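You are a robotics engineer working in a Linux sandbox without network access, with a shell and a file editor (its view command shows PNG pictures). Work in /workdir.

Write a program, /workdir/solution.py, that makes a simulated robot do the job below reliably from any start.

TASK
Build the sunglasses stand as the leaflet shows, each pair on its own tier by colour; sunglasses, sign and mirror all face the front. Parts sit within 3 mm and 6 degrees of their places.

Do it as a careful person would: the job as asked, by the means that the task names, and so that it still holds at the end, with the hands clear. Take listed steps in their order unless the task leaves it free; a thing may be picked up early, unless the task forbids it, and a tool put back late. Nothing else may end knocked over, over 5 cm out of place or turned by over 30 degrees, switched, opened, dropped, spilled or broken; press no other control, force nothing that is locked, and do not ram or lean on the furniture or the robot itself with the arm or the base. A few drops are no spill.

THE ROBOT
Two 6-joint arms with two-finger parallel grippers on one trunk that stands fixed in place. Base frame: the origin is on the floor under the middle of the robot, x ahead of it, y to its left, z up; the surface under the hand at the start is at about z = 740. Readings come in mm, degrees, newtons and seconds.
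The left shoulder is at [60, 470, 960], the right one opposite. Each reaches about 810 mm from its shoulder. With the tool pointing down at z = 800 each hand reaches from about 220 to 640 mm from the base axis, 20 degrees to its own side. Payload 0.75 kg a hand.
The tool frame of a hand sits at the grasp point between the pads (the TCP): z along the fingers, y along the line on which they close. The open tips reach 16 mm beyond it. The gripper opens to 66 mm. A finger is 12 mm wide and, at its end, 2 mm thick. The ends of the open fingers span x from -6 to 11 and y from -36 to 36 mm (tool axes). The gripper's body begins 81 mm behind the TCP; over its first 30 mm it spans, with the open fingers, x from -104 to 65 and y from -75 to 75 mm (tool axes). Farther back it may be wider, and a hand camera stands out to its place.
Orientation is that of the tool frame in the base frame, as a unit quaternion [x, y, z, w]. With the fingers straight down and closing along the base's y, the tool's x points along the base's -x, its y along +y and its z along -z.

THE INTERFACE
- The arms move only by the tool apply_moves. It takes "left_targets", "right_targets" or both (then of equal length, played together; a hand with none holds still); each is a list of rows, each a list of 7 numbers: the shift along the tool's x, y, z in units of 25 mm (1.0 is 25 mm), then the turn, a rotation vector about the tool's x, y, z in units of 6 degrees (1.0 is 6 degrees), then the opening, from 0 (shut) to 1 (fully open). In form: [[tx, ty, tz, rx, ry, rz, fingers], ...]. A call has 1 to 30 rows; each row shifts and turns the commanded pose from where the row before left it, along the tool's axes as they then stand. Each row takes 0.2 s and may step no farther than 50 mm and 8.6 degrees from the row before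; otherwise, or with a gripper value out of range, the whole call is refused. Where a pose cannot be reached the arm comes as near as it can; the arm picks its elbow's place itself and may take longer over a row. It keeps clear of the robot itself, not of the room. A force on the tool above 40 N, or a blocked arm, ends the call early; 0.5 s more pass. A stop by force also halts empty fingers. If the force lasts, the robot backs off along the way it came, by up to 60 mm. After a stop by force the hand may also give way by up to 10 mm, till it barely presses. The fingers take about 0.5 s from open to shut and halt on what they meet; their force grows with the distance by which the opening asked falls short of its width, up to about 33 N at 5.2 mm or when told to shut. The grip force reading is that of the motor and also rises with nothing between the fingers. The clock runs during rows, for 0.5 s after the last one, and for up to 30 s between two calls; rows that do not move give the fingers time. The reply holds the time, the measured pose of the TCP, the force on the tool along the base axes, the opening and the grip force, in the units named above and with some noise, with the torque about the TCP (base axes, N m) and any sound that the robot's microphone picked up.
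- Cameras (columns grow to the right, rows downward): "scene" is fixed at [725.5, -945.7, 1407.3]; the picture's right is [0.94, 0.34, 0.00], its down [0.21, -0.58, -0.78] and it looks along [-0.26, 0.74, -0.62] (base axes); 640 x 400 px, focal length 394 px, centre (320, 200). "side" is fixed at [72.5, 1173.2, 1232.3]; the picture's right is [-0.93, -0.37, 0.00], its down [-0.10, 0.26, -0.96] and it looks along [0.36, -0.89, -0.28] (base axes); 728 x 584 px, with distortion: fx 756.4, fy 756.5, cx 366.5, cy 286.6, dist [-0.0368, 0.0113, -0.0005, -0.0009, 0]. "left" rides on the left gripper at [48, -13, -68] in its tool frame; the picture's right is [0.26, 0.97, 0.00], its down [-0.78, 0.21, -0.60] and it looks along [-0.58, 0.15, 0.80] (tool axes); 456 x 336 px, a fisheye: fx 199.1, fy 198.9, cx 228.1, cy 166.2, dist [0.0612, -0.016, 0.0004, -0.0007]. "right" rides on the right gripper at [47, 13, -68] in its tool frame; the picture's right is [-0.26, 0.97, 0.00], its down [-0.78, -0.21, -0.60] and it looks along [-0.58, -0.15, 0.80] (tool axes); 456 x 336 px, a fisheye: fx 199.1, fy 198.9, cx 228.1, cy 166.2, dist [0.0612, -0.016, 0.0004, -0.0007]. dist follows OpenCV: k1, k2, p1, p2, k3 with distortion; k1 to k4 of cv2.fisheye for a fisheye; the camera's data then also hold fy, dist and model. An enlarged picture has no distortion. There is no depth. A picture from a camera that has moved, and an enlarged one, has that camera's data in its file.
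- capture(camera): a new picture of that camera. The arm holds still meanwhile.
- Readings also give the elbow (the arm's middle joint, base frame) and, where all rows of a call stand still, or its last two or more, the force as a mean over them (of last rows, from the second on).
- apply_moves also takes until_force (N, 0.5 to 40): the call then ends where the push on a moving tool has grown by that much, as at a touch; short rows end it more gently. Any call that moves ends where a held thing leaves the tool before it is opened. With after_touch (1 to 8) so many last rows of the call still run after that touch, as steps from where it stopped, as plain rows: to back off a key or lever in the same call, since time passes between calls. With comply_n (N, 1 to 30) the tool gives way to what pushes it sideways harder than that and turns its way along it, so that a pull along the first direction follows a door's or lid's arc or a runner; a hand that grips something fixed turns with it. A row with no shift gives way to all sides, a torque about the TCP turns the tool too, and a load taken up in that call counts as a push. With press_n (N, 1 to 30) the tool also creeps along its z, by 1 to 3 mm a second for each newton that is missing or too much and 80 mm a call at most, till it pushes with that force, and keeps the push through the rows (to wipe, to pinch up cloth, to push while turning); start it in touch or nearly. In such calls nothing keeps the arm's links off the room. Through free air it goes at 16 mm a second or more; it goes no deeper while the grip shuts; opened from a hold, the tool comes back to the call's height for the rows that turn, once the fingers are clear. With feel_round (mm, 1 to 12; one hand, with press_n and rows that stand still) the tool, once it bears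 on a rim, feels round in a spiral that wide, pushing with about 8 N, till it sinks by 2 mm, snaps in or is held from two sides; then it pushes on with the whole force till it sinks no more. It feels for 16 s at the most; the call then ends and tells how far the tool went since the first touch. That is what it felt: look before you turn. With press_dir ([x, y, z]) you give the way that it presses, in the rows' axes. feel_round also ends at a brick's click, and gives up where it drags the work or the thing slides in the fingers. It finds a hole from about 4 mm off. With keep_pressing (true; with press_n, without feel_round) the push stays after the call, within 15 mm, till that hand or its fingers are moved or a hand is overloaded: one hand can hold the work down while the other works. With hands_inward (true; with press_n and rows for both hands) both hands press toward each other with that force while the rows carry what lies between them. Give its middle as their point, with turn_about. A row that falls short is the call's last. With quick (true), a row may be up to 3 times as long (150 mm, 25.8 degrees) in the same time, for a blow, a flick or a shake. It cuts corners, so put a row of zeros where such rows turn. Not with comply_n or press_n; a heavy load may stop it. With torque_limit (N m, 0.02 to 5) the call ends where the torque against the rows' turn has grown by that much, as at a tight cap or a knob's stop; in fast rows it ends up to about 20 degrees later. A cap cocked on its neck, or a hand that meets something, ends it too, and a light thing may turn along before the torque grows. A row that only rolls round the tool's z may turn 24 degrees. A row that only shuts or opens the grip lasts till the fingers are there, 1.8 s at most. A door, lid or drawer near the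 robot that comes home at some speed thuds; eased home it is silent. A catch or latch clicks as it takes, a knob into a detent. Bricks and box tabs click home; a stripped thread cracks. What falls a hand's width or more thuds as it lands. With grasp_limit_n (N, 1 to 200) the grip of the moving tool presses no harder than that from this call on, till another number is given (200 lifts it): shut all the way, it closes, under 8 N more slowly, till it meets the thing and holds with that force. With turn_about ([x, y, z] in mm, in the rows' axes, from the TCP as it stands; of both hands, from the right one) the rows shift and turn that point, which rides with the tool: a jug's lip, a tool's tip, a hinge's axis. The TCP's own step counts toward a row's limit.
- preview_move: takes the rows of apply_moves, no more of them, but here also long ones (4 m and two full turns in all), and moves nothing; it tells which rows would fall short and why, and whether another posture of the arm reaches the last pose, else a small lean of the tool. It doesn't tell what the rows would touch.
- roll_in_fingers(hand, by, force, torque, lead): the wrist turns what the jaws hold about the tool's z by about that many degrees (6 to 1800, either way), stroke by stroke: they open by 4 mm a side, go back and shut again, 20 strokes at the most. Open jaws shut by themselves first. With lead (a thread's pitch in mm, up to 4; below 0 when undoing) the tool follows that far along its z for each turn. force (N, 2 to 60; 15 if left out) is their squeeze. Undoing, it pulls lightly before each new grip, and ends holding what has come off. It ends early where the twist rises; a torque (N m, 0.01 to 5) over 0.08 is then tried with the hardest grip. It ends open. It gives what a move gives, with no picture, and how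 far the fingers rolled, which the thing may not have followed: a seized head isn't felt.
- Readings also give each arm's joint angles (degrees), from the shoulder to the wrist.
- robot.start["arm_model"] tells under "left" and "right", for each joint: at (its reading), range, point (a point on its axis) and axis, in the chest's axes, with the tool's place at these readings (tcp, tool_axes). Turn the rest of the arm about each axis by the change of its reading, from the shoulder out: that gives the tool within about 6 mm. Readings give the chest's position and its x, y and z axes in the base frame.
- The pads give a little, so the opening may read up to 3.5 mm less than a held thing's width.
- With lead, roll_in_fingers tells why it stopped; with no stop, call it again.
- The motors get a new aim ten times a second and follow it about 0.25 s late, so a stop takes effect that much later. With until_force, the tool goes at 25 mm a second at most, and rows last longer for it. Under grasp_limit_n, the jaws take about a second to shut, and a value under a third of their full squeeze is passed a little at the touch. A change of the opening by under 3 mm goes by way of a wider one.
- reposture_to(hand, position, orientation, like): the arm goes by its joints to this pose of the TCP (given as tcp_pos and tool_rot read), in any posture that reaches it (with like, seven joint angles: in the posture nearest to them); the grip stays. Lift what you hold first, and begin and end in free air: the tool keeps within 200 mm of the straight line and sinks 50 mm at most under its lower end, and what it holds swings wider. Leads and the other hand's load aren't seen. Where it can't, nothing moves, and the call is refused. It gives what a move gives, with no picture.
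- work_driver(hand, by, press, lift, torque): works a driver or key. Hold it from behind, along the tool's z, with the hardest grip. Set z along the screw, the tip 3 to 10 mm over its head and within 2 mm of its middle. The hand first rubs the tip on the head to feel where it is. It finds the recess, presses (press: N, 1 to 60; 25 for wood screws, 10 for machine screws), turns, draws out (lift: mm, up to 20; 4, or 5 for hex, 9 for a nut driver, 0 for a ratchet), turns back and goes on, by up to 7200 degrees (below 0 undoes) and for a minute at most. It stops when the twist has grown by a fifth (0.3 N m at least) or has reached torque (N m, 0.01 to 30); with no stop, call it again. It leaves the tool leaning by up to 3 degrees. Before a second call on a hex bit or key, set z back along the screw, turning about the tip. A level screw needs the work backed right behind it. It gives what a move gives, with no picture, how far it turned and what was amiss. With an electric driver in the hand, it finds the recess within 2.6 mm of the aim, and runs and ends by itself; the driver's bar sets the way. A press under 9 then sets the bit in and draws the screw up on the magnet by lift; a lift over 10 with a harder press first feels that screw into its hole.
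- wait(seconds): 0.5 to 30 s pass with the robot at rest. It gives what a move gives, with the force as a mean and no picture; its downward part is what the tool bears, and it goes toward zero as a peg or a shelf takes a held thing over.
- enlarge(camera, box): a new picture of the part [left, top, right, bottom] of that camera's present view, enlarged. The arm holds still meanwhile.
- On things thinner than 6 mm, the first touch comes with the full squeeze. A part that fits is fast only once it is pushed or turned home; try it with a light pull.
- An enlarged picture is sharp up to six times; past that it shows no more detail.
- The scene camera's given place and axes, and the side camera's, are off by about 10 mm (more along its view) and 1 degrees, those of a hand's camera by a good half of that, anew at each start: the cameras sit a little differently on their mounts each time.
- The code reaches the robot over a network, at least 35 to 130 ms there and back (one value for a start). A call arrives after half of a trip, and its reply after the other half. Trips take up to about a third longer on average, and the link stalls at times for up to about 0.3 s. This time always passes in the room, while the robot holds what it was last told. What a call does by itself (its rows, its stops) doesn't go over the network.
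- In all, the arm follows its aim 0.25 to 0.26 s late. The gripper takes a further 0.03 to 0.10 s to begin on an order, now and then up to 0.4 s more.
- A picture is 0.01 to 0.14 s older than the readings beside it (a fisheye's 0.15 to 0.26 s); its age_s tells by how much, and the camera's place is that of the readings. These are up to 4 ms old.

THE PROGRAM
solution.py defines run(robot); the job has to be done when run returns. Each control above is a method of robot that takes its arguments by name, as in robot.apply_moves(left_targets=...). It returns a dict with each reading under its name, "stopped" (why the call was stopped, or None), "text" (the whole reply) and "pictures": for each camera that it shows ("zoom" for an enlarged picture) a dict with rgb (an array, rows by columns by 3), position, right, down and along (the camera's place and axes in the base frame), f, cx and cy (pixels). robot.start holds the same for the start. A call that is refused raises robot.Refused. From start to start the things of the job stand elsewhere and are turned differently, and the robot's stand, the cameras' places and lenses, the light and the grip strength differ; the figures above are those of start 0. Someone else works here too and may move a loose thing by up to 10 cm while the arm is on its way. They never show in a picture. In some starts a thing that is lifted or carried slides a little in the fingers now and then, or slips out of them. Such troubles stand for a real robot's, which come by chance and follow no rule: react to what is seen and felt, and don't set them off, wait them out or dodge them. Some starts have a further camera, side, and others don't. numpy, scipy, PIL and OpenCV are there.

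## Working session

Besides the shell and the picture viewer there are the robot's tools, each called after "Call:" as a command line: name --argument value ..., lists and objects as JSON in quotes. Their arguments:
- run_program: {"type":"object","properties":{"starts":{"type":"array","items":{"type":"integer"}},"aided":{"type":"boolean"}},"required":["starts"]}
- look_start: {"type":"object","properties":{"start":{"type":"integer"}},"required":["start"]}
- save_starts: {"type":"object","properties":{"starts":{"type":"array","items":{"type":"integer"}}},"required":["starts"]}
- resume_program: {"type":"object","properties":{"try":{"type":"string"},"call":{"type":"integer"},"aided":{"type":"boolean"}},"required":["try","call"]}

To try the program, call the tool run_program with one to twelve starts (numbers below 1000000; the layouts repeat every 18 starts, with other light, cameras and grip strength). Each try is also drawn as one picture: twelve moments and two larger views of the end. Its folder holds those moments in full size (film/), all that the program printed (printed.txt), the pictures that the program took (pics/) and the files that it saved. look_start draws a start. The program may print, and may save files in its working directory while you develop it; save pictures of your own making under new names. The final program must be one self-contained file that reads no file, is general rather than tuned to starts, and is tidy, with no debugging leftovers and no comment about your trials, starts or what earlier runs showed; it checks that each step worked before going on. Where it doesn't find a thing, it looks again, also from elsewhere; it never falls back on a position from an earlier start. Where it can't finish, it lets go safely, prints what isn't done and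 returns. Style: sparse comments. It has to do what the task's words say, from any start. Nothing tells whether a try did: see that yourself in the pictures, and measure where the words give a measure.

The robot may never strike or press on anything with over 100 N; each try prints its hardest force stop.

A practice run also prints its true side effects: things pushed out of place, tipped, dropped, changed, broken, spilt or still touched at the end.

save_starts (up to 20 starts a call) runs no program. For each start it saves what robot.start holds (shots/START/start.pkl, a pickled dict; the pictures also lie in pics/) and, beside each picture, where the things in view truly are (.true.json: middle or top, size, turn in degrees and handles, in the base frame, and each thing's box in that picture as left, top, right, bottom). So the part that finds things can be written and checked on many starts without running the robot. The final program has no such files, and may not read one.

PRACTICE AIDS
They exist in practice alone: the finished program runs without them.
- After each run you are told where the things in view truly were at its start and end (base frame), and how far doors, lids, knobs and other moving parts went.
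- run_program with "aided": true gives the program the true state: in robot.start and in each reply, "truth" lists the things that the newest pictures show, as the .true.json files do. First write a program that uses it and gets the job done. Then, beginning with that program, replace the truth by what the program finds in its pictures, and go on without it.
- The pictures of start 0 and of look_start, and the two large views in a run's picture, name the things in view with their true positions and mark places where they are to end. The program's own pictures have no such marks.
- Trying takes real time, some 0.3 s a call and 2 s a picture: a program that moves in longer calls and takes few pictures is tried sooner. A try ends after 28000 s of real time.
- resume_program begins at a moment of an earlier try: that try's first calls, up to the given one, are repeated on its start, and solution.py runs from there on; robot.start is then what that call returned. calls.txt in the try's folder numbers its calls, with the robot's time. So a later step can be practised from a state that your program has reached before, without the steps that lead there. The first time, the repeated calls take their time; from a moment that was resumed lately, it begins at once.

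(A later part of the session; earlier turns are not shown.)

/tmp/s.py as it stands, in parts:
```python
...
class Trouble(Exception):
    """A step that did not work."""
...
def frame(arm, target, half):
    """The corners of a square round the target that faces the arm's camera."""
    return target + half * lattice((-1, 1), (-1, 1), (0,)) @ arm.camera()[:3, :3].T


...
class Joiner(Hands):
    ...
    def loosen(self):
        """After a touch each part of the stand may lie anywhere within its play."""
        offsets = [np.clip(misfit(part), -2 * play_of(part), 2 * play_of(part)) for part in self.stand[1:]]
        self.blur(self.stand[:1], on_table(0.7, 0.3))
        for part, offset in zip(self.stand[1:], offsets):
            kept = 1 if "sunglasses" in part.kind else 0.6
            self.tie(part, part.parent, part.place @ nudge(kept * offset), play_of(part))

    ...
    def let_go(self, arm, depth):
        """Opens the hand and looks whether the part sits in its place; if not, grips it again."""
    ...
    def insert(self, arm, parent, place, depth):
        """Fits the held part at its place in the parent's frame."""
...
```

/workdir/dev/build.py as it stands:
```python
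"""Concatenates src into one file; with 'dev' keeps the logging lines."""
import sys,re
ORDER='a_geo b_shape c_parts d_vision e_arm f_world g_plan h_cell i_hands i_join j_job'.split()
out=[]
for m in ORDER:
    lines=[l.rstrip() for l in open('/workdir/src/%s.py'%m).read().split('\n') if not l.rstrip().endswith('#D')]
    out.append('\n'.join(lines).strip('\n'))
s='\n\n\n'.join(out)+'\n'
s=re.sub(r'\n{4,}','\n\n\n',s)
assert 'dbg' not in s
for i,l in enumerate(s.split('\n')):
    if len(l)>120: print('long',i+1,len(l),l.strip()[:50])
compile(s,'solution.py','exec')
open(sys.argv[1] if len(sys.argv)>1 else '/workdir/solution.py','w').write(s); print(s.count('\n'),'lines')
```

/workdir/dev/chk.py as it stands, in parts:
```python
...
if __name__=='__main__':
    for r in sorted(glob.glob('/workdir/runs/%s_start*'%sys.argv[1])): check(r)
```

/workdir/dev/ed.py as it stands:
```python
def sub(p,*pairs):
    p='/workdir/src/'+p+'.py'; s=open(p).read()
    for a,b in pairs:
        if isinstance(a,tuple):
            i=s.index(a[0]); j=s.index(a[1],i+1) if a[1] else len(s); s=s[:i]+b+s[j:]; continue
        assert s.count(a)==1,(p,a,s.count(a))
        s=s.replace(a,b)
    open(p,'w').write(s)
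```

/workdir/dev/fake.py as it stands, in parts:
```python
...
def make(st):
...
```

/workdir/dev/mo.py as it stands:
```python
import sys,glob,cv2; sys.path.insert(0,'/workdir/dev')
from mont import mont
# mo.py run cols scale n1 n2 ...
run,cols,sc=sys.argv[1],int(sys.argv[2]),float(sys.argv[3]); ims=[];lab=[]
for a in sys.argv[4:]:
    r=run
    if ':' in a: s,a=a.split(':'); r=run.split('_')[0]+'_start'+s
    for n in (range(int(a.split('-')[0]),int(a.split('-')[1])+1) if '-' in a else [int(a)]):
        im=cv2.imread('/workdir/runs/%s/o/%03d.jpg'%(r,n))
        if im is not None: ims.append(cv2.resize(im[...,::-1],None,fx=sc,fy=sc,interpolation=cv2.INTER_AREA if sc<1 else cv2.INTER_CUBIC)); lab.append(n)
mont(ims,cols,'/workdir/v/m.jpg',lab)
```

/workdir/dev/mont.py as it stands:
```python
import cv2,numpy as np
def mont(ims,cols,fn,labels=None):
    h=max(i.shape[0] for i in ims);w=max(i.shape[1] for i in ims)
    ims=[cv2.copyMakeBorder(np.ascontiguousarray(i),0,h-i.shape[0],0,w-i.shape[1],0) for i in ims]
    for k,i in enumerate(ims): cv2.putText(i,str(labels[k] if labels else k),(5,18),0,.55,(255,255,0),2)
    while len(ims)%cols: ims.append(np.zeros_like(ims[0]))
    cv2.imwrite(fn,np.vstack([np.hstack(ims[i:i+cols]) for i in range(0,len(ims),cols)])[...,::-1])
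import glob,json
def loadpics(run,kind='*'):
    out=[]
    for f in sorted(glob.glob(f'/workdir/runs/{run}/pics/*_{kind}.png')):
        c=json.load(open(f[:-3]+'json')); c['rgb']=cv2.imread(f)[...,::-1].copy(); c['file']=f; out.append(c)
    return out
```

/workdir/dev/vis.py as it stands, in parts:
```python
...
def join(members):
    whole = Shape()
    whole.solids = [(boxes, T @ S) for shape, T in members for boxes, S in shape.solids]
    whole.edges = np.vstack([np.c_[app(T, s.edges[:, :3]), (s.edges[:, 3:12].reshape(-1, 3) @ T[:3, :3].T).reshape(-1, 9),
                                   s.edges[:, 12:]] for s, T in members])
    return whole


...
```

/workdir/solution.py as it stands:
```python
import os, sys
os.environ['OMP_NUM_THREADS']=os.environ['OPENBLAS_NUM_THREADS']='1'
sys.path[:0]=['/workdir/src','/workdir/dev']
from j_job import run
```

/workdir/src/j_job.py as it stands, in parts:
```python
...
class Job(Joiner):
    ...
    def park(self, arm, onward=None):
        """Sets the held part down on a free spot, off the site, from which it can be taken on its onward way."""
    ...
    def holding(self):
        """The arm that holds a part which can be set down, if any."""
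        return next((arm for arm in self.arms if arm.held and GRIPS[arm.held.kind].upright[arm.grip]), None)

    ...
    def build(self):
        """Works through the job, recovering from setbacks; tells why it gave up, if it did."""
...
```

```bash
cd /workdir; for s in 271 279; do grep -n -B7 -A2 "STOP" runs/046_start$s/log.txt | cut -c1-330 | grep -v " L[0-9]* "; done; grep -h "STOP" runs/04[134]_start*/log.txt | cut -c1-200 | head
```

```text
108- 237   at grip [-0.   1.3 -1.1]
109- 238   width 27.0 28
111- 240   held [ 1.4 -0.  -1.7 -0.2 -0.   0. ]
112- 242   REPLY stopped in row 8 (right hand): the held thing left the tool; the commanded pose is now the measured one | right joints allow a turn about the tool's z of: [110.0, -240.0] stopped in row 8 (right hand): the held thing left the tool; the commanded pose is now the measured one
113: 242 STOP stopped in row 8 (right hand): the held thing left the tool; the commanded pose is now the measured one []
114- 242 TROUBLE the right arm was stopped on its way 
115- 242   forget beam [ 367.2 -398.3  897.4]
--
208- 346   at grip [ 0.5 -0.3 -0.5]
209- 347   width 5.3 6.0
211- 349 TROUBLE the yellow sunglasses does not show in the hand 
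212- 349   REPLY stopped in row 1 (left hand): the held thing left the tool; the commanded pose is now the measured one | left joints allow a turn about the tool's z of: [60.0, -280.0] stopped in row 1 (left hand): the held thing left the tool; the commanded pose is now the measured one
213: 349 STOP stopped in row 1 (left hand): the held thing left the tool; the commanded pose is now the measured one []
214- 349   forget yellow sunglasses [392.9 408.1 784.5]
--
287- 464   at grip [-1.4  2.4  0.6]
288- 465   at grip [-0.9  2.3  0.5]
289- 465   at grip [-0.6  1.4  0.5]
290- 466   width 27.1 28
291- 468   REPLY stopped in row 6 (right hand): the held thing left the tool; the commanded pose is now the measured one | right joints allow a turn about the tool's z of: [300.0, -40.0] stopped in row 6 (right hand): the held thing left the tool; the commanded pose is now the measured one
292: 468 STOP stopped in row 6 (right hand): the held thing left the tool; the commanded pose is now the measured one []
293- 468 TROUBLE the right arm was stopped 
294- 468   forget beam [ 323.3 -566.1  785.2]
396- 678   at grip [ 0.4 -1.   0.7]
397- 679   width 22.6 24
399- 681   held [-0.3 -0.2  1.3  0.2  0.1 -0. ]
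400- 682 PARK temple bar [447.1  -5.7] 42 147.0 77.0
401- 685   REPLY stopped in row 10 (right hand): the held thing left the tool; the commanded pose is now the measured one | right joints allow a turn about the tool's z of: [100.0, -240.0] stopped in row 10 (right hand): the held thing left the tool; the commanded pose is now the measured one
402: 685 STOP stopped in row 10 (right hand): the held thing left the tool; the commanded pose is now the measured one []
403- 685 TROUBLE the right arm was stopped on its way 
404- 685   forget temple bar [449.4  -5.4 779.1]
 297 STOP stopped in row 11 (right hand): the held thing left the tool; the commanded pose is now the measured one []
 632 STOP stopped in row 6 (left hand): the held thing left the tool; the commanded pose is now the measured one []
 528 STOP stopped in row 6 (left hand): the held thing left the tool; the commanded pose is now the measured one []
 209 STOP None ["right hand out of reach, approached as far as the arm can: row 8 (row 8: the arm would meet the robot's body; short by 5.0 mm and 0.0 degrees)"]
 210 STOP None ["right hand out of reach, approached as far as the arm can: row 1 (row 1: the arm would meet the robot's body; short by 21.0 mm and 2.0 degrees)"]
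 816 STOP stopped in row 6 (right hand): the held thing left the tool; the commanded pose is now the measured one []
 442 STOP stopped in row 1 (right hand): the held thing left the tool; the commanded pose is now the measured one []
 593 STOP stopped in row 1 (right hand): the held thing left the tool; the commanded pose is now the measured one []
 697 STOP stopped in row 2 (right hand): the held thing left the tool; the commanded pose is now the measured one []
 123 STOP stopped in row 6 (right hand): the held thing left the tool; the commanded pose is now the measured one []
```

```bash
cd /workdir/dev; python - <<'EOF'
from ed import sub
sub('i_join',
('''        """Fits the held part at its place in the parent's frame."""''','''        """Fits the held part at its place in the parent's frame; tells whether it went in."""'''),
("for attempt in range(12):","for attempt in range(8):"),
("""            if home and self.let_go(arm, depth):
                return
""","""            if home and self.let_go(arm, depth):
                return True
"""),
("""            self.loosen()
        raise Trouble("the %s does not go in" % part.kind)
""","""            self.loosen()
            if home and "bar" in part.kind:  # it was taken up again from a tipped beam, and so askew
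                break
        return False
"""))
sub('j_job',
("""        self.insert(arm, parent, place @ turn, depth)
""","""        if not self.insert(arm, parent, place @ turn, depth):
            if arm is self.holding():
                self.park(arm)
            raise Trouble("the %s does not go in from this grip" % kind)
"""))
EOF
cat res.py 2>/dev/null | head -30; cat use.sh; ls ../runs/046_start274/ck | tr '\n' ' '; python - <<'EOF'
import cv2,glob
for f in sorted(glob.glob('/workdir/runs/046_start27[12]/film/11_*.png')): print(f,cv2.imread(f).shape)
EOF
```

```text
from j_job import *
def run(robot):
    r,c=open('/workdir/dev/res.txt').read().split()
    job=dbg.restore(robot,r,int(c))
    print(job.build()); job.withdraw(); dbg.save(job)
#!/bin/bash
# use.sh module [run call]
sed -i "s/^from .* import run/from $1 import run/" /workdir/solution.py; [ -n "$2" ] && echo "$2 $3" > /workdir/dev/res.txt; true
106.pkl 122.pkl 128.pkl 136.pkl 163.pkl 173.pkl 189.pkl 199.pkl 214.pkl 228.pkl 243.pkl 249.pkl 257.pkl 265.pkl 282.pkl 289.pkl 297.pkl 324.pkl 341.pkl 351.pkl 371.pkl 383.pkl 402.pkl 410.pkl 420.pkl 443.pkl 454.pkl 472.pkl 491.pkl 499.pkl 504.pkl 51.pkl 513.pkl 532.pkl 552.pkl 563.pkl 80.pkl 94.pkl /workdir/runs/046_start271/film/11_1085s.png (400, 640, 3)
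/workdir/runs/046_start272/film/11_1100s.png (400, 640, 3)
```

```bash
cd /workdir; dev/use.sh res 046_start274 324; cat > dev/ends.py <<'EOF'
import sys,glob,cv2,numpy as np
out=[]
for d in sorted(glob.glob('/workdir/runs/%s_start*'%sys.argv[1])):
    im=cv2.imread(d+'/film.png')[600:1000,:640]; raw=cv2.imread(sorted(glob.glob(d+'/film/*.png'))[-1])
    # the stand is where the hue of the three pairs gathers
    hsv=cv2.cvtColor(raw,cv2.COLOR_BGR2HSV).astype(int); h,s,v=hsv[...,0],hsv[...,1],hsv[...,2]
    m=[(abs(h-c)<w)&(s>sm)&(v>60) for c,w,sm in ((25,6,150),(92,8,140),(166,8,80))]
    k=np.prod([np.sqrt(np.maximum(cv2.GaussianBlur(x.astype(np.float32),(0,0),18),0)) for x in m],0)
    y,x=np.unravel_index(k.argmax(),k.shape); x0=int(np.clip(x-55,0,530)); y0=int(np.clip(y-80,0,260))
    c=cv2.resize(raw[y0:y0+140,x0:x0+110],None,fx=2.6,fy=2.6,interpolation=cv2.INTER_CUBIC)
    cv2.putText(c,d[-3:],(2,16),0,0.6,(0,255,255),2); out.append(c)
while len(out)%6: out.append(0*out[0])
cv2.imwrite('/workdir/v/e.jpg',np.vstack([np.hstack(out[i:i+6]) for i in range(0,len(out),6)]))
EOF
python dev/ends.py 046; grep -h "RESULT sign\|RESULT mirror\|RESULT cap" runs/046_start*/log.txt | cut -c8-100
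```

```text
RESULT sign True 0.78 0.65 [-0.1 -0.1  0.6 -0.4  0.1  0.1]
RESULT cap True 0.80 0.70 [ 0.4 -0.6  0.4  0.5  0.1  0.1]
RESULT mirror True 0.72 0.52 [ 0.  -3.2 -0.6 -3.4 -1.5  0.1]
RESULT sign True 0.86 0.78 [-0.3  0.   0.4  0.2  0.1  0.2]
RESULT cap True 0.75 0.71 [ 0.4  0.2  0.6 -0.3 -0.3  0.1]
RESULT mirror True 0.63 0.53 [-0.2 -0.1 -0.5 -0.3  0.   0. ]
RESULT sign True 0.76 0.63 [-0.5  0.7  0.3  1.5 -0.  -0. ]
RESULT cap True 0.77 0.71 [-0.5  0.1  0.   0.2  0.1 -0.2]
RESULT mirror True 0.75 0.66 [-0.5 -0.7 -0.5 -0.2  0.  -0.1]
RESULT sign True 0.93 0.64 [-0.4  0.2  0.4  0.3 -0.  -0.1]
RESULT sign True 0.82 0.86 [ 0.4  0.2  0.1 -0.2 -0.2  0.3]
RESULT cap True 0.78 0.77 [ 0.1 -0.5  0.6  0.1  0.2 -0. ]
RESULT mirror True 0.55 0.47 [ 0.2 -0.1 -0.4 -0.2 -0.1  0.2]
RESULT sign True 0.81 0.68 [-0.4 -0.2  1.4 -0.6  0.3 -0.2]
RESULT cap True 0.64 0.73 [-0.3 -0.2  0.3  0.3  0.2  0.1]
RESULT mirror True 0.55 0.56 [-0.6  0.4 -0.4 -0.5 -0.1 -0. ]
RESULT sign True 0.83 0.85 [-0.3  0.4  0.3  0.5  0.2 -0.2]
RESULT cap True 0.66 0.78 [-0.4 -0.3  0.8  0.1  0.3 -0.1]
RESULT mirror True 0.69 0.56 [ 0.2 -0.  -0.2  0.   0.4 -0.1]
RESULT sign True 0.87 0.58 [ 0.  -0.5  0.4  0.6 -0.  -0.1]
RESULT cap True 0.70 0.61 [-1.4 -0.1  0.3  0.2  1.6 -0.2]
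RESULT mirror True 0.52 0.51 [ 0.   0.1 -0.5  0.4 -0.3 -0.2]
RESULT sign True 0.92 0.88 [ 0.2 -0.3  0.9 -0.1 -0.2 -0.1]
RESULT cap True 0.79 0.76 [ 0.6 -0.3 -0.2 -0.  -0.2 -0.1]
RESULT mirror True 0.61 0.64 [ 0.3  0.2 -0.  -0.6  0.1  0.5]
RESULT sign True 0.81 0.77 [-0.1  0.   0.2 -0.6 -0.5  0.1]
RESULT cap True 0.71 0.69 [0.3 0.2 0.6 0.2 0.  0.1]
RESULT mirror True 0.68 0.64 [-0.   0.2  0.2  0.2 -0.3  0.1]
RESULT sign True 0.79 0.69 [-0.1  0.   0.2 -0.3 -0.1  0.2]
RESULT cap True 0.71 0.71 [-0.4  0.5  0.2  0.1 -0.6  0.1]
RESULT mirror True 0.48 0.52 [ 0.3  0.7 -0.3 -0.3 -0.1 -0.2]
RESULT sign True 0.86 0.76 [-0.  -0.3  0.4  0.   0.  -0. ]
RESULT cap True 0.68 0.67 [ 0.2 -0.2  0.4 -0.   0.2  0. ]
RESULT mirror True 0.61 0.56 [ 0.3  0.  -0.5  0.4  0.2 -0. ]
```

View /workdir/v/e.jpg

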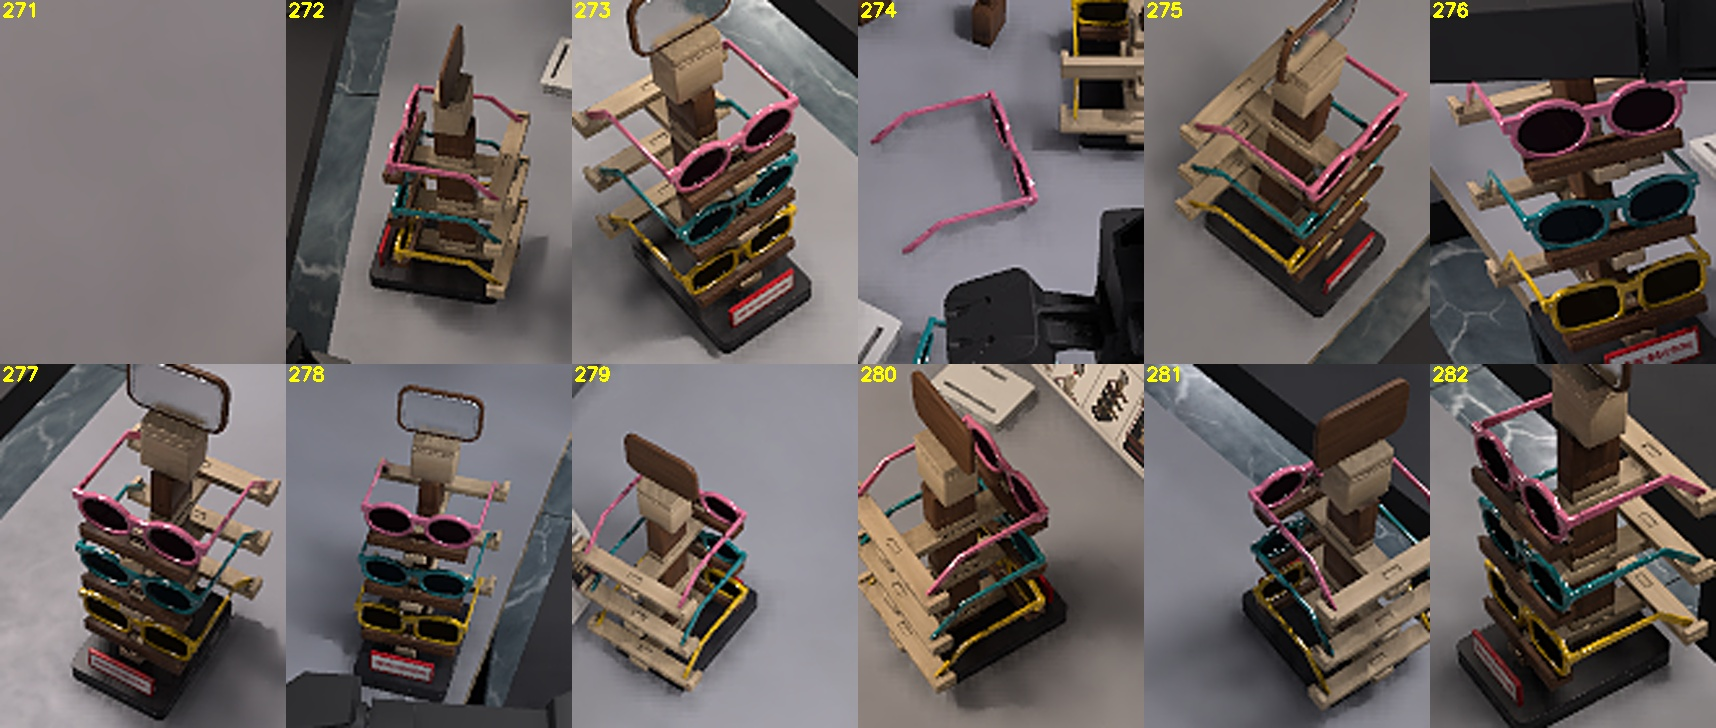

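```bash
cd /workdir; n=$(grep -n "CHECKPOINT.*mirror" runs/046_start271/log.txt | head -1 | cut -d: -f1); sed -n "$n,\$p" runs/046_start271/log.txt | cut -c1-170 | grep -v "at grip" | tail -42; python dev/mo.py 046_start271 4 0.9 $(grep -B6 -A5 "RESULT mirror" runs/046_start271/log.txt >/dev/null; sed -n "$n,\$p" runs/046_start271/log.txt | grep -o " L[0-9]* " | tr -d ' L' | tail -9 | head -4)
```

```text
 949 CHECKPOINT 628 mirror
 950 GRASP mirror left 65 [629.5 344.1 758.1] tilt 45.0 skew 0 at [ 0.  0. 50.]
 954 L167 l mirror[0.67 0.50 0.95 n79 s1.0] holder[0.44 0.45 0.86 n58 s0.8]
 956 L168 l mirror[0.67 0.50 0.95 n107 s0.8] holder[0.48 0.45 0.80 n77 s0.4]
 959   width 4.9 6.2
 961 L169 l mirror[0.68 0.50 0.92 n71 s1.0] holder[0.52 0.43 0.94 n53 s0.2]
 961   held [-0.5  0.   0.2 -0.1 -0.5 -0.1]
 967 L170 l mirror[0.55 0.50 0.94 n59 s0.3] cap[0.72 0.54 0.98 n136 s0.5] !post[0.00 0.00 0.00 n0 s0.0] pink[0.61 0.35 0.88 n190 s1.0] !gbar[0.00 0.00 0.00 n0 s0.0] !beam
 969   carry   [-4.3  1.1 -1.7 -0.1 -0.  -0.3] [-5.1  7.7 -6. ]
 971   carry   [-1.1  1.1 -2.6 -0.1  0.  -0.3] [ 1.8 -3.4  2.9]
 972 L171 l mirror[0.52 0.50 0.94 n65 s0.2] !cap[0.00 0.00 0.00 n0 s0.0] !post[0.00 0.00 0.00 n0 s0.0] pink[0.54 0.45 0.74 n262 s1.1] !beam[0.00 0.00 0.00 n0 s0.0] tbar[0
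 972 CHECKPOINT 646 enter
 976   carry   [-1.2  0.3  0.6  0.1  0.1 -0.1] [ 6.8 -6.8  1.6]
 977   carry   [-2.   0.7 -2.1 -0.2  0.2  0. ] [ 0.5 -0.4  0.9]
 978   carry T [-0.2 -1.1  0.4 -0.4 -0.2  0. ] [ 2.8 -1.2  3.9]
 984   carry T [-0.6 -1.4 -0.5 -0.4 -0.2 -0. ] [ 5.1 -6.7  1.2]
 993   carry T [-0.6  0.1  0.7 -0.1 -0.2  0.1] [ 5.4 -7.7  2.8]
 996   carry T [-0.3  0.4  0.3 -0.  -0.2 -0.2] [ 5.  -6.8  1.9]
1002   carry T [-0.8  0.8 -1.4 -0.1 -0.1  0.1] [-3.6  6.4 -3.6]
1008   carry T [-0.   0.6 -0.4 -0.1 -0.3  0.2] [-3.9  6.5 -3.8]
1008   home -0.4
1008   try 0 True [0. 0.] [0. 0.]
1012 L172 l mirror[0.72 0.50 0.95 n70 s2.9] cap[0.54 0.30 0.67 n76 s1.9] !post[0.00 0.00 0.00 n0 s0.0] pink[0.56 0.52 0.78 n339 s0.7] !beam[0.00 0.00 0.00 n0 s0.0] tbar[0
1012   RESULT mirror True 0.72 0.52 [ 0.  -3.2 -0.6 -3.4 -1.5  0.1]
1013 CHECKPOINT 658 review
1018 L173 r pink[0.60 0.56 0.95 n330 s0.7] gbar[0.54 0.44 0.81 n326 s0.9] post[0.70 0.48 0.93 n52 s0.2] beam[0.37 0.36 0.83 n37 s0.7] !post[0.00 0.00 0.00 n0 s0.0] cap[0.
1022 L174 l pink[0.48 0.46 0.73 n310 s1.1] gbar[0.59 0.49 0.93 n254 s0.8] post[0.79 0.45 0.94 n61 s0.3] beam[0.71 0.54 0.96 n96 s1.5] post[0.80 0.69 0.92 n72 s0.5] cap[0.
1022 INSPECT pink sunglasses 2 [-1.8  0.5  0.4 -0.4  0.1  0.1]
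1026 L175 r teal[0.61 0.58 0.93 n322 s0.6] gbar[0.62 0.54 0.81 n279 s0.9] !post[0.00 0.00 0.00 n0 s0.0] beam[0.65 0.52 0.93 n71 s1.2] gbar[0.52 0.50 0.84 n274 s1.2] beam[
1031 L176 l teal[0.38 0.36 0.64 n306 s1.3] gbar[0.51 0.49 0.90 n198 s1.3] post[0.78 0.52 0.94 n59 s0.1] beam[0.62 0.40 0.98 n175 s0.9] gbar[0.57 0.50 0.88 n69 s1.5] beam[
1031 INSPECT teal sunglasses 2 [ 0.8  0.3  0.9 -0.9  0.  -0.7]
1037 L177 r yellow[0.58 0.53 0.88 n317 s0.7] gbar[0.60 0.49 0.85 n314 s0.4] post[0.80 0.58 0.94 n49 s0.5] plinth[0.64 0.48 0.99 n200 s1.0] beam[0.57 0.43 0.90 n69 s1.7] g
1043 L178 l yellow[0.39 0.38 0.44 n294 s1.0] gbar[0.52 0.47 0.90 n181 s1.0] post[0.71 0.50 0.94 n36 s0.2] plinth[0.57 0.55 0.99 n179 s0.9] beam[0.63 0.40 0.98 n175 s0.9] 
1043 INSPECT yellow sunglasses 2 [-1.3  0.9  0.6 -0.7  0.2  0.4]
```

View /workdir/v/m.jpg

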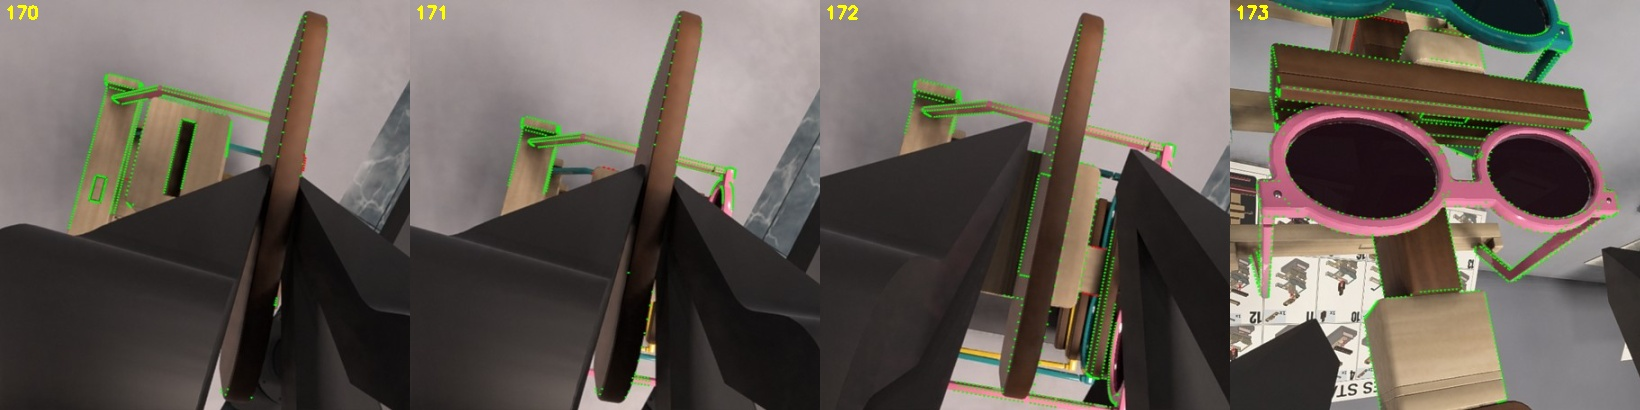

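```bash
cd /workdir; python - <<'EOF'
import cv2,numpy as np,glob
a=cv2.imread('runs/046_start271/film.png')[600:]
b=[cv2.resize(cv2.imread('runs/046_start271/o/%d.jpg'%n),(400,400)) for n in (174,)]
cv2.imwrite('v/m.jpg',np.hstack([a[:,:640],*b]))
EOF
```

```text
(no output)
```

View /workdir/v/m.jpg

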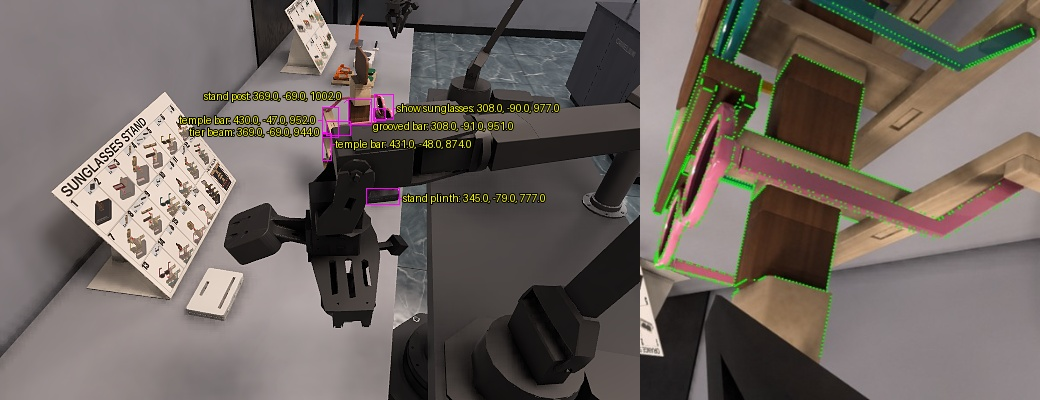

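Call:
resume_program --try "046_start274" --call 324

```text
start 274: the program ran to its end; ended at 1008 s after 328 calls; force stops 0; side effects: none; picture: runs/047_start274/film.png
truly, at the start (base frame, mm): stand plinth middle [375.0, -9.0, 777.0], turned 8.0 degrees; tier beam middle [387.0, -160.0, 752.0], turned -88.0 degrees; grooved bar middle [640.0, -299.0, 747.0], turned -172.0 degrees; temple bar middle [478.0, -367.0, 748.0], turned -96.0 degrees; show sunglasses middle [334.0, 369.0, 762.0], turned -70.0 degrees; stand post middle [643.0, -19.0, 786.0], turned -37.0 degrees; tier beam middle [361.0, -215.0, 752.0], turned -92.0 degrees; grooved bar middle [562.0, -137.0, 747.0], turned -100.0 degrees; temple bar middle [539.0, -361.0, 748.0], turned -93.0 degrees; show sunglasses middle [263.0, 210.0, 761.0], turned -91.0 degrees; stand post middle [499.0, -14.0, 786.0], turned 167.0 degrees; tier beam middle [357.0, -282.0, 752.0], turned -105.0 degrees; grooved bar middle [678.0, -448.0, 747.0], turned -144.0 degrees; temple bar middle [668.0, -163.0, 748.0], turned 75.0 degrees; show sunglasses middle [442.0, 168.0, 763.0], turned -62.0 degrees; stand post middle [302.0, -363.0, 786.0], turned -68.0 degrees
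truly, at the end (base frame, mm): stand plinth middle [329.0, 42.0, 777.0], turned 8.0 degrees; tier beam middle [325.0, 68.0, 866.0], turned -172.0 degrees; grooved bar middle [334.0, 4.0, 951.0], turned -172.0 degrees; temple bar middle [316.0, 132.0, 796.0], turned 9.0 degrees; show sunglasses middle [334.0, 2.0, 820.0], turned 9.0 degrees; stand post middle [326.0, 68.0, 1002.0], turned 8.0 degrees; tier beam middle [326.0, 68.0, 944.0], turned -172.0 degrees; grooved bar middle [334.0, 4.0, 795.0], turned -172.0 degrees; temple bar middle [316.0, 132.0, 874.0], turned 8.0 degrees; show sunglasses middle [334.0, 3.0, 897.0], turned 9.0 degrees; stand post middle [325.0, 68.0, 924.0], turned -172.0 degrees; tier beam middle [325.0, 68.0, 788.0], turned 8.0 degrees; grooved bar middle [335.0, 4.0, 873.0], turned -172.0 degrees; temple bar middle [317.0, 132.0, 952.0], turned -172.0 degrees; show sunglasses middle [335.0, 4.0, 977.0], turned 8.0 degrees; stand post middle [325.0, 68.0, 846.0], turned -172.0 degrees
```

```bash
cd /workdir; cat runs/047_start274/printed.txt; grep "try \|TROUBLE\|PARK\|tenon\|RESULT temple\|GRASP temple\|PASS" runs/047_start274/log.txt | head -24 | cut -c1-120; cp src/*.py bak_ctx16a/ ; sed -n 1,200p runs/046_start273/log.txt >/dev/null; for s in 273 278 280 282 272; do grep -h -B3 -A3 TROUBLE runs/046_start$s/log.txt | cut -c1-170 | grep -v "at grip"; echo; done
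```

```text
 295   tenon 0.80
 295   try 0 True [0. 0.] [ 0.5 -0.1]
 298   RESULT temple bar True 0.64 0.64 [ 0.3 -0.4 -0.3  0.2  0.3 -0.7]
 300   tenon 0.88
 328   try 0 False [0. 0.] [0.1 0.2]
 338   tenon 1.77
 338   try 1 True [-0.1 -0.4] [ 1.  -1.5]
 343   tenon 1.22
 371   try 0 True [0. 0.] [0. 0.]
 400   try 0 True [0. 0.] [ 0.1 -0.5]
 427   try 0 True [0. 0.] [-0.1 -0.8]
 431 GRASP temple bar right 706 [ 670.7 -167.   739.9] tilt 36.0 skew 0 at [-62.    0.    7.5]
 442 PASS temple bar right 35 gap 31.0 [ 343.2   61.4 1058.1] at [0.  0.  7.5]
 477   tenon 0.50
 477   try 0 True [0. 0.] [ 0.7 -0.4]
 481   RESULT temple bar True 0.67 0.63 [-0.3  1.1 -0.7  1.4 -0.2  0.1]
 482   tenon 0.88
 508   try 0 False [0. 0.] [-1.3  0.3]
 515   try 1 False [ 1.1 -0.2] [ 1.6 -0.7]
 529   tenon 1.87
 529   try 2 True [0.3 0.1] [0.2 0.5]
 534   tenon 1.93
 564   try 0 True [0. 0.] [0. 0.]
 591   try 0 True [0. 0.] [-0.4  0.1]
 188 L26 r !post[0.23 0.23 0.76 n145 s1.7] !post[0.00 0.00 0.00 n0 s0.0] plinth[0.44 0.37 0.97 n52 s0.6] pink[0.49 0.37 0.80 n45 s0.5]
 190 INHAND post [39.8  2.1] [np.float64(4.5), np.float64(4.4), np.float64(4.0)] 10.8
 190 L27 r post[0.64 0.55 0.98 n185 s0.1]
 191 TROUBLE the post has slid in the fingers 
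 205 SITE [459.  -12.8] -179.8737146053333 492.9193444697302
 206 PARK post [ 324.6 -330.2] 10 43.0 -317.0
 212 L28 r post[0.71 0.58 0.98 n185 s0.5]
--
 374   width 23.4 24
 376 L61 r !gbar[0.05 0.08 0.49 n190 s0.8] beam[0.60 0.40 0.96 n355 s0.8] !cap[0.00 0.00 0.00 n0 s0.0]
 376 TROUBLE the grooved bar does not show in the hand 
 377   REPLY stopped in row 1 (right hand): the held thing left the tool; the commanded pose is now the measured one | right joints allow a turn about the tool's z of: [1
 377 STOP stopped in row 1 (right hand): the held thing left the tool; the commanded pose is now the measured one []
 377   forget grooved bar [ 369.8 -181.2  785. ]

 247   width 26.8 28
 249 L36 r !beam[0.13 0.17 0.63 n147 s2.0] beam[0.51 0.48 0.94 n319 s0.6] post[0.51 0.37 0.97 n81 s0.3] tbar[0.65 0.54 0.85 n88 s0.4] !gbar[0.00 0.00 0.00 n0 s0.0]
 249 TROUBLE the beam does not show in the hand 
 250   REPLY stopped in row 1 (right hand): the held thing left the tool; the commanded pose is now the measured one | right joints allow a turn about the tool's z of: [1
 250 STOP stopped in row 1 (right hand): the held thing left the tool; the commanded pose is now the measured one []
 250   forget beam [ 366.6 -374.1  785. ]

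 251 L39 l !sign[0.34 0.25 0.12 n114 s0.4] !plinth[0.00 0.00 0.00 n0 s0.0] !post[0.00 0.00 0.00 n0 s0.0] gbar[0.68 0.65 0.94 n333 s0.6] !beam[0.00 0.00 0.00 n0 s0.0] cap[
 253 INHAND sign [0. 0.] [] 4.0
 253 L40 l !sign[0.36 0.32 0.09 n116 s0.5]
 253 TROUBLE the sign does not show in the hand 
 258 INHAND sign [0.4 0.4] [np.float64(2.5), np.float64(2.2), np.float64(1.2)] 4.0
 258 L41 l sign[0.53 0.40 0.21 n117 s0.2]
 258 CHECKPOINT 127 sign

 210 L30 l !sign[0.31 0.26 0.60 n115 s0.3] !mirror[0.11 0.16 0.98 n26 s0.2] !holder[0.58 0.51 0.73 n17 s0.3] !post[0.00 0.00 0.00 n0 s0.0]
 211 INHAND sign [0. 0.] [] 3.7
 211 L31 l !sign[0.30 0.24 0.59 n112 s0.2]
 211 TROUBLE the sign does not show in the hand 
 216 INHAND sign [0.9 0.4] [np.float64(3.9), np.float64(3.8), np.float64(3.8), np.float64(3.5), np.float64(3.2)] 3.7
 216 L32 l sign[0.67 0.52 0.95 n113 s0.3]
 216 CHECKPOINT 103 sign

 763   found 
 763   tried gbar[ 648. -183.][0.42 0.10 0.90] gbar[ 636. -191.][0.69 0.50 0.97] gbar[ 633. -187.][0.43 0.41 0.96] gbar[ 655. -165.][0.42 0.18 0.78] gbar[ 651. -185.][0.5
 763   forget grooved bar [ 687.9 -131.5  740. ]
 763 TROUBLE the grooved bar is not where it was 
 767 L124 r 
 769   found gbar[ 635. -192.] 0.68
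 769   tried gbar[ 635. -192.][0.68 0.59 0.97] gbar[ 618. -202.][0.54 0.21 0.85] gbar[ 650. -183.][0.46 0.14 0.86] gbar[ 603. -212.][0.51 0.07 0.84] gbar[ 661. -176.][0.3
```

```bash
cd /workdir/dev; grep -n "^def \|^class \|^if __name__" fake.py; sed -n '/^if __name__/,$p' fake.py; sed -n '/^def one/,/^if __name__/p' fake.py | head -40
```

```text
5:class Robot(Stub):
12:class Fake(J.Job):
25:def make(st):
62:if __name__=='__main__':
if __name__=='__main__':
    v=len(sys.argv)>2; SAID=[]; J.print=lambda *a:SAID.append(str(a[-1]))
    if not v: dbg.log=lambda *a:None
    for st in eval(sys.argv[1]):
        if st%18 not in EXTRA: continue
        W=make(st); t=time.time(); err=''; SAID.clear()
        try: err=W.build(); err='FAIL '+err if err else ''
        except (Trouble,KeyError) as e: err="FAIL "+SAID[-1]
        print(st,'cpu %.0f robot %.0f picks %d'%(time.time()-t,W.arms[0].robot.t,W.n),W.site is not None and W.site[:2,3].round(),err,set(SAID) or '',' '.join(W.note),flush=True)
```

```bash
cd /workdir/dev; sed -n 5,60p fake.py | cut -c1-200
```

```text
class Robot(Stub):
    def __init__(s,st):
        super().__init__(st); s.T={n:pose(s.start[n+'_tcp_pos'],Rotation.from_quat(s.start[n+'_tool_rot']).as_matrix()) for n in('left','right')}; s.t=0; s.grab=0
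    def apply_moves(s,left_targets=None,right_targets=None,**o):
        n='left' if left_targets else 'right'; rows=left_targets or right_targets; s.t+=.2*len(rows)+.7
        for r in rows: s.T[n]=s.T[n]@nudge(np.array(r[:6])*[25,25,25,6,6,6])
        return {n+'_tcp_pos':s.T[n][:3,3],n+'_tool_rot':Rotation.from_matrix(s.T[n][:3,:3]).as_quat(),n+'_grip_width':r[6]*66 or s.grab,n+'_force':[0,0,0],'stopped':None,'text':''}
class Fake(J.Job):
    def look(s,arm,points,*first): arm.robot.t+=1.5; return list(first)
    def find_missing(s): pass
    def close_on(s,part,arm,g,*a):
        arm.robot.grab=J.GRIPS[part.kind].widths[g]-1; s.n+=1; G=J.GRIPS[part.kind].poses[g]; part.score=.6; s.note.append('%s%s%d%s'%(dbg.short(part.kind)[:2],arm.name[0].upper(),round(np.degrees(np.
    def set_down(s,*a): s.note[-1]='('+s.note[-1]+')'; return super().set_down(*a)
    def hand_over(s,*a): s.note.append('PASS'); return super().hand_over(*a)
    def pull(s,*a): s.note.append('PULL'); return super().pull(*a)
    def tenon_shows(s,*a): return True
    def recover(s): s.note.append('!'); super().recover()
    def survey(s): s.mark_bounds()
EXTRA=pickle.load(open('/workdir/dev/extra.pkl','rb')) if os.path.exists('/workdir/dev/extra.pkl') else {}
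POOL=None
def make(st):
    W=Fake(Robot(st)); W.n=0; W.note=[]
    for t in truth(st):
        k=NAME.get(t['name'],t['name'])
        if 'sungl' in k: k={762:'yellow',761:'teal',763:'pink'}[round(t['centre'][2])]+' sunglasses'
        W.add(k,flat(*t['centre'][:2],TABLE,t['yaw']),on_table(1,1))
    for k,T in EXTRA[st%18].items(): W.add(k,T,on_table(1,1))
    if st>=100:
        r=np.random.default_rng(st); global POOL
        POOL=POOL or [make(i) for i in range(18)]
        mid=lambda V:np.mean([p.T[1,3] for p in V.parts if p.kind in('holder','leaflet') or 'sungl' in p.kind])
        y0=mid(W); edge=290 if st%18 in(6,16) else 245; old={p:p.T for p in W.parts}
        for _ in range(200):
            done=[p for p in W.parts if p.kind=='leaflet']; ok=True
            order=[W.the(k) for k in('holder','yellow sunglasses','teal sunglasses','pink sunglasses','plinth')]+[p for k in('beam','temple bar','grooved bar','cap','post') for p in W.parts if p.kind=
            for p in order:
                for n in range(60):
                    V=POOL[r.integers(18)]; q=r.choice([q for q in V.parts if q.kind==p.kind])
                    yaw=heading(q.T[:3,0])+r.normal()*6
                    if p.kind in('grooved bar','cap','post') or p.kind in('beam','temple bar') and abs(yaw%180-90)>20: yaw=r.uniform(0,360)
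                    if p.kind=='plinth': yaw+=90*r.integers(4)
                    T=flat(q.T[0,3]+r.normal()*12,q.T[1,3]+y0-mid(V)+r.normal()*15,TABLE,yaw); pts=app(T,p.shape.edges[::3,:3])
                    reach=min(norm((T[:3,3]-a.shoulder)[:2]) for a in W.arms)
                    if J.Obstacles([(d.shape,d.T) for d in done]).distance(pts[None],table=False)[0]>(14 if 'sungl' in p.kind else 19) and pts[:,0].min()>edge and T[0,3]<765 and reach<(720 if p.kind i
                else: ok=False; break
            if ok: break
        for k in J.SLOTS: W.the(k).T=W.the('holder').T@inv(old[W.the('holder')])@old[W.the(k)]
        for a in W.arms: a.cal[OFFSET]=r.normal(size=6)*[1,.8,1,2,1.2,2]
    elif st>=18:
        r=np.random.default_rng(st); M=pose((r.uniform(-10,10),r.uniform(-30,30),0))@about([450,0,0],r.uniform(-4,4))
        for p in W.parts: p.T=M@p.T
        for a in W.arms: a.cal[OFFSET]=r.normal(size=6)*[1,.8,1,2,1.2,2]
        for p in r.permutation([p for p in W.parts if p.kind not in('leaflet','holder','sign','mirror') and 'sungl' not in p.kind]):
            for _ in range(3):
                T=p.T@flat(0,0,0,r.uniform(0,360) if p.kind!='plinth' else 90*r.integers(4)+r.uniform(-10,10)); pts=app(T,p.shape.edges[::5,:3])
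                if W.obstacles(p).distance(pts[None],table=False)[0]>12 and pts[:,0].min()>245: p.T=T; break
```

```bash
cd /workdir; cat > dev/forced.py <<'EOF'
from fake import *
import fake, collections
SAID=[]; J.print=lambda *a:SAID.append(str(a[-1])); dbg.log=lambda *a:None
st=int(sys.argv[1]); W=make(st); n=collections.Counter(); orig=W.go_in
def go_in(arm,depth,aim):
    k=len(W.stand); n[k]+=1
    home,down=orig(arm,depth,aim)
    return (home and (n[k]>8 or k not in (1,2,5,6,8,9,13,15,17,18))),down
W.go_in=go_in
print(repr(W.build()),SAID,' '.join(W.note))
EOF
cd dev; (OMP_NUM_THREADS=1 python forced.py 4 &  OMP_NUM_THREADS=1 python forced.py 6; wait); cd ..; python dev/build.py; wc -l solution.py; grep -c "dbg" solution.py
```

```text
'' ['the sign does not go in from this grip', 'the beam does not go in from this grip', 'the yellow sunglasses does not go in from this grip', 'the post does not go in from this grip', 'the temple bar does not go in from this grip', 'the grooved bar does not go in from this grip', 'the temple bar does not go in from this grip', 'the pink sunglasses does not go in from this grip', 'the cap does not go in from this grip', 'the mirror does not go in from this grip'] (teL0) plL0 siL0 ! (beR18) ! beR18 tbR45 PASS tbL-27 gbR18 (yeL0) ! yeL18 (poR18) ! poR18 beR18 tbR45 PASS (tbL-27) ! tbL0 (gbR18) ! gbR0 teL0 poR27 beR27 tbR36 PASS (tbL36) ! tbL0 gbR27 (piL36) ! piL18 poR-54 (caR45) ! caR45 miL27 !
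'' ['the sign does not go in from this grip', 'the beam does not go in from this grip', 'the yellow sunglasses does not go in from this grip', 'the post does not go in from this grip', 'the temple bar does not go in from this grip', 'the grooved bar does not go in from this grip', 'the temple bar does not go in from this grip', 'the pink sunglasses does not go in from this grip', 'the cap does not go in from this grip', 'the mirror does not go in from this grip'] (teL0) (poR0) plR0 siL9 ! (beR9) ! beR9 tbR45 PASS tbL36 gbR0 (yeL0) ! yeL9 (poR9) ! poR9 beR18 tbR36 PASS (tbL27) ! tbL0 (gbR18) ! gbR0 teL-9 poR18 beR45 tbR-27 PASS (tbL27) ! tbL9 gbR18 (piL27) ! piL27 poL27 (caR36) ! caR36 miL36 !
2580 lines
2580 solution.py
0
```

```bash
cd /workdir; sed -n 1,30p solution.py; python -m pyflakes solution.py 2>&1 | head; python -c "import solution; print(solution.run)"; cp solution.py dev/solution_048.py; grep -n "#" solution.py | grep -v "# ----" | cut -c1-150
```

```text
"""Builds the sunglasses stand with two arms, guided by the hand cameras."""
import itertools

import cv2
import numpy as np
from numpy.linalg import norm
from scipy.spatial import ConvexHull
from scipy.spatial.transform import Rotation

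cv2.setNumThreads(1)
RNG = np.random.default_rng(0)
X, Y, Z = np.eye(3)
TABLE = 740.0


class Trouble(Exception):
    """A step that did not work."""


# ---------------------------------------------------------------- geometry (mm and degrees)

def unit(v):
    return np.asarray(v, float) / (norm(v, axis=-1, keepdims=True) + 1e-12)


def rot(v):
    return cv2.Rodrigues(np.radians(np.asarray(v, float)))[0]


def rotvec(R):
python3.13: No module named pyflakes
<function run at 0x7f705f8c3920>
307:          "pink sunglasses": (PINK, 23.2, 2, 0)}  # tint, half the rim's height, its squareness and its upsweep
522:        coarse = np.hypot(1, shape.rough * norm(pull, axis=1, keepdims=True))  # close by, the model's flaws show
681:        self.limits[1, 1] += 1.5  # the stretched arm sags past its command
863:LEANING = np.diag([0.5, 0.5, 0.2, 5, 0.3, 0.5]) ** 2  # the play of a plate in the holder's slot
929:        if parts[0].hand and parts[0].kind in TABS and parts[0].hand.width < 8:  # a plate lies flat on the pads
1112:            score, weakest = (0.34, 0) if kind in STYLES and np.any(slack) else (0.44, 0.3)  # temples may have folded
1269:PINCHES = {  # where the pads meet the part, the axis along which they close, the width there, and a cost
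1290:         "post": {12: (20, 35), 24: (20,)}, "cap": {37.7: (20,)}}  # by the width between the pads
1327:MORTISES = {"beam": 24, "temple bar": 10, "grooved bar": 12}  # the height of the hole in the middle of the top
1448:        if part.hand and fit.strain < 2 and fit.weakest > 0.28:  # it may be seen edge-on or from very close
1599:                self.parts.remove(part)  # it may have been taken for a part like it
1896:RISKY = 45  # the cost of a grip that may touch the tier above
1897:TENON_LIGHT = {"temple bar": 0.4, "grooved bar": 0.76}  # the least brightness of a tenon's top against the bar's own
2042:        if "bar" in part.kind:  # a beam that tips takes its tenon outward
2097:            if home and "bar" in part.kind:  # it was taken up again from a tipped beam, and so askew
2151:OVERHANG = Shape().block(0, 30.5, 0, 60, 166, 145, 1, 1, ANY).done()  # where the tiers stand over the table
```

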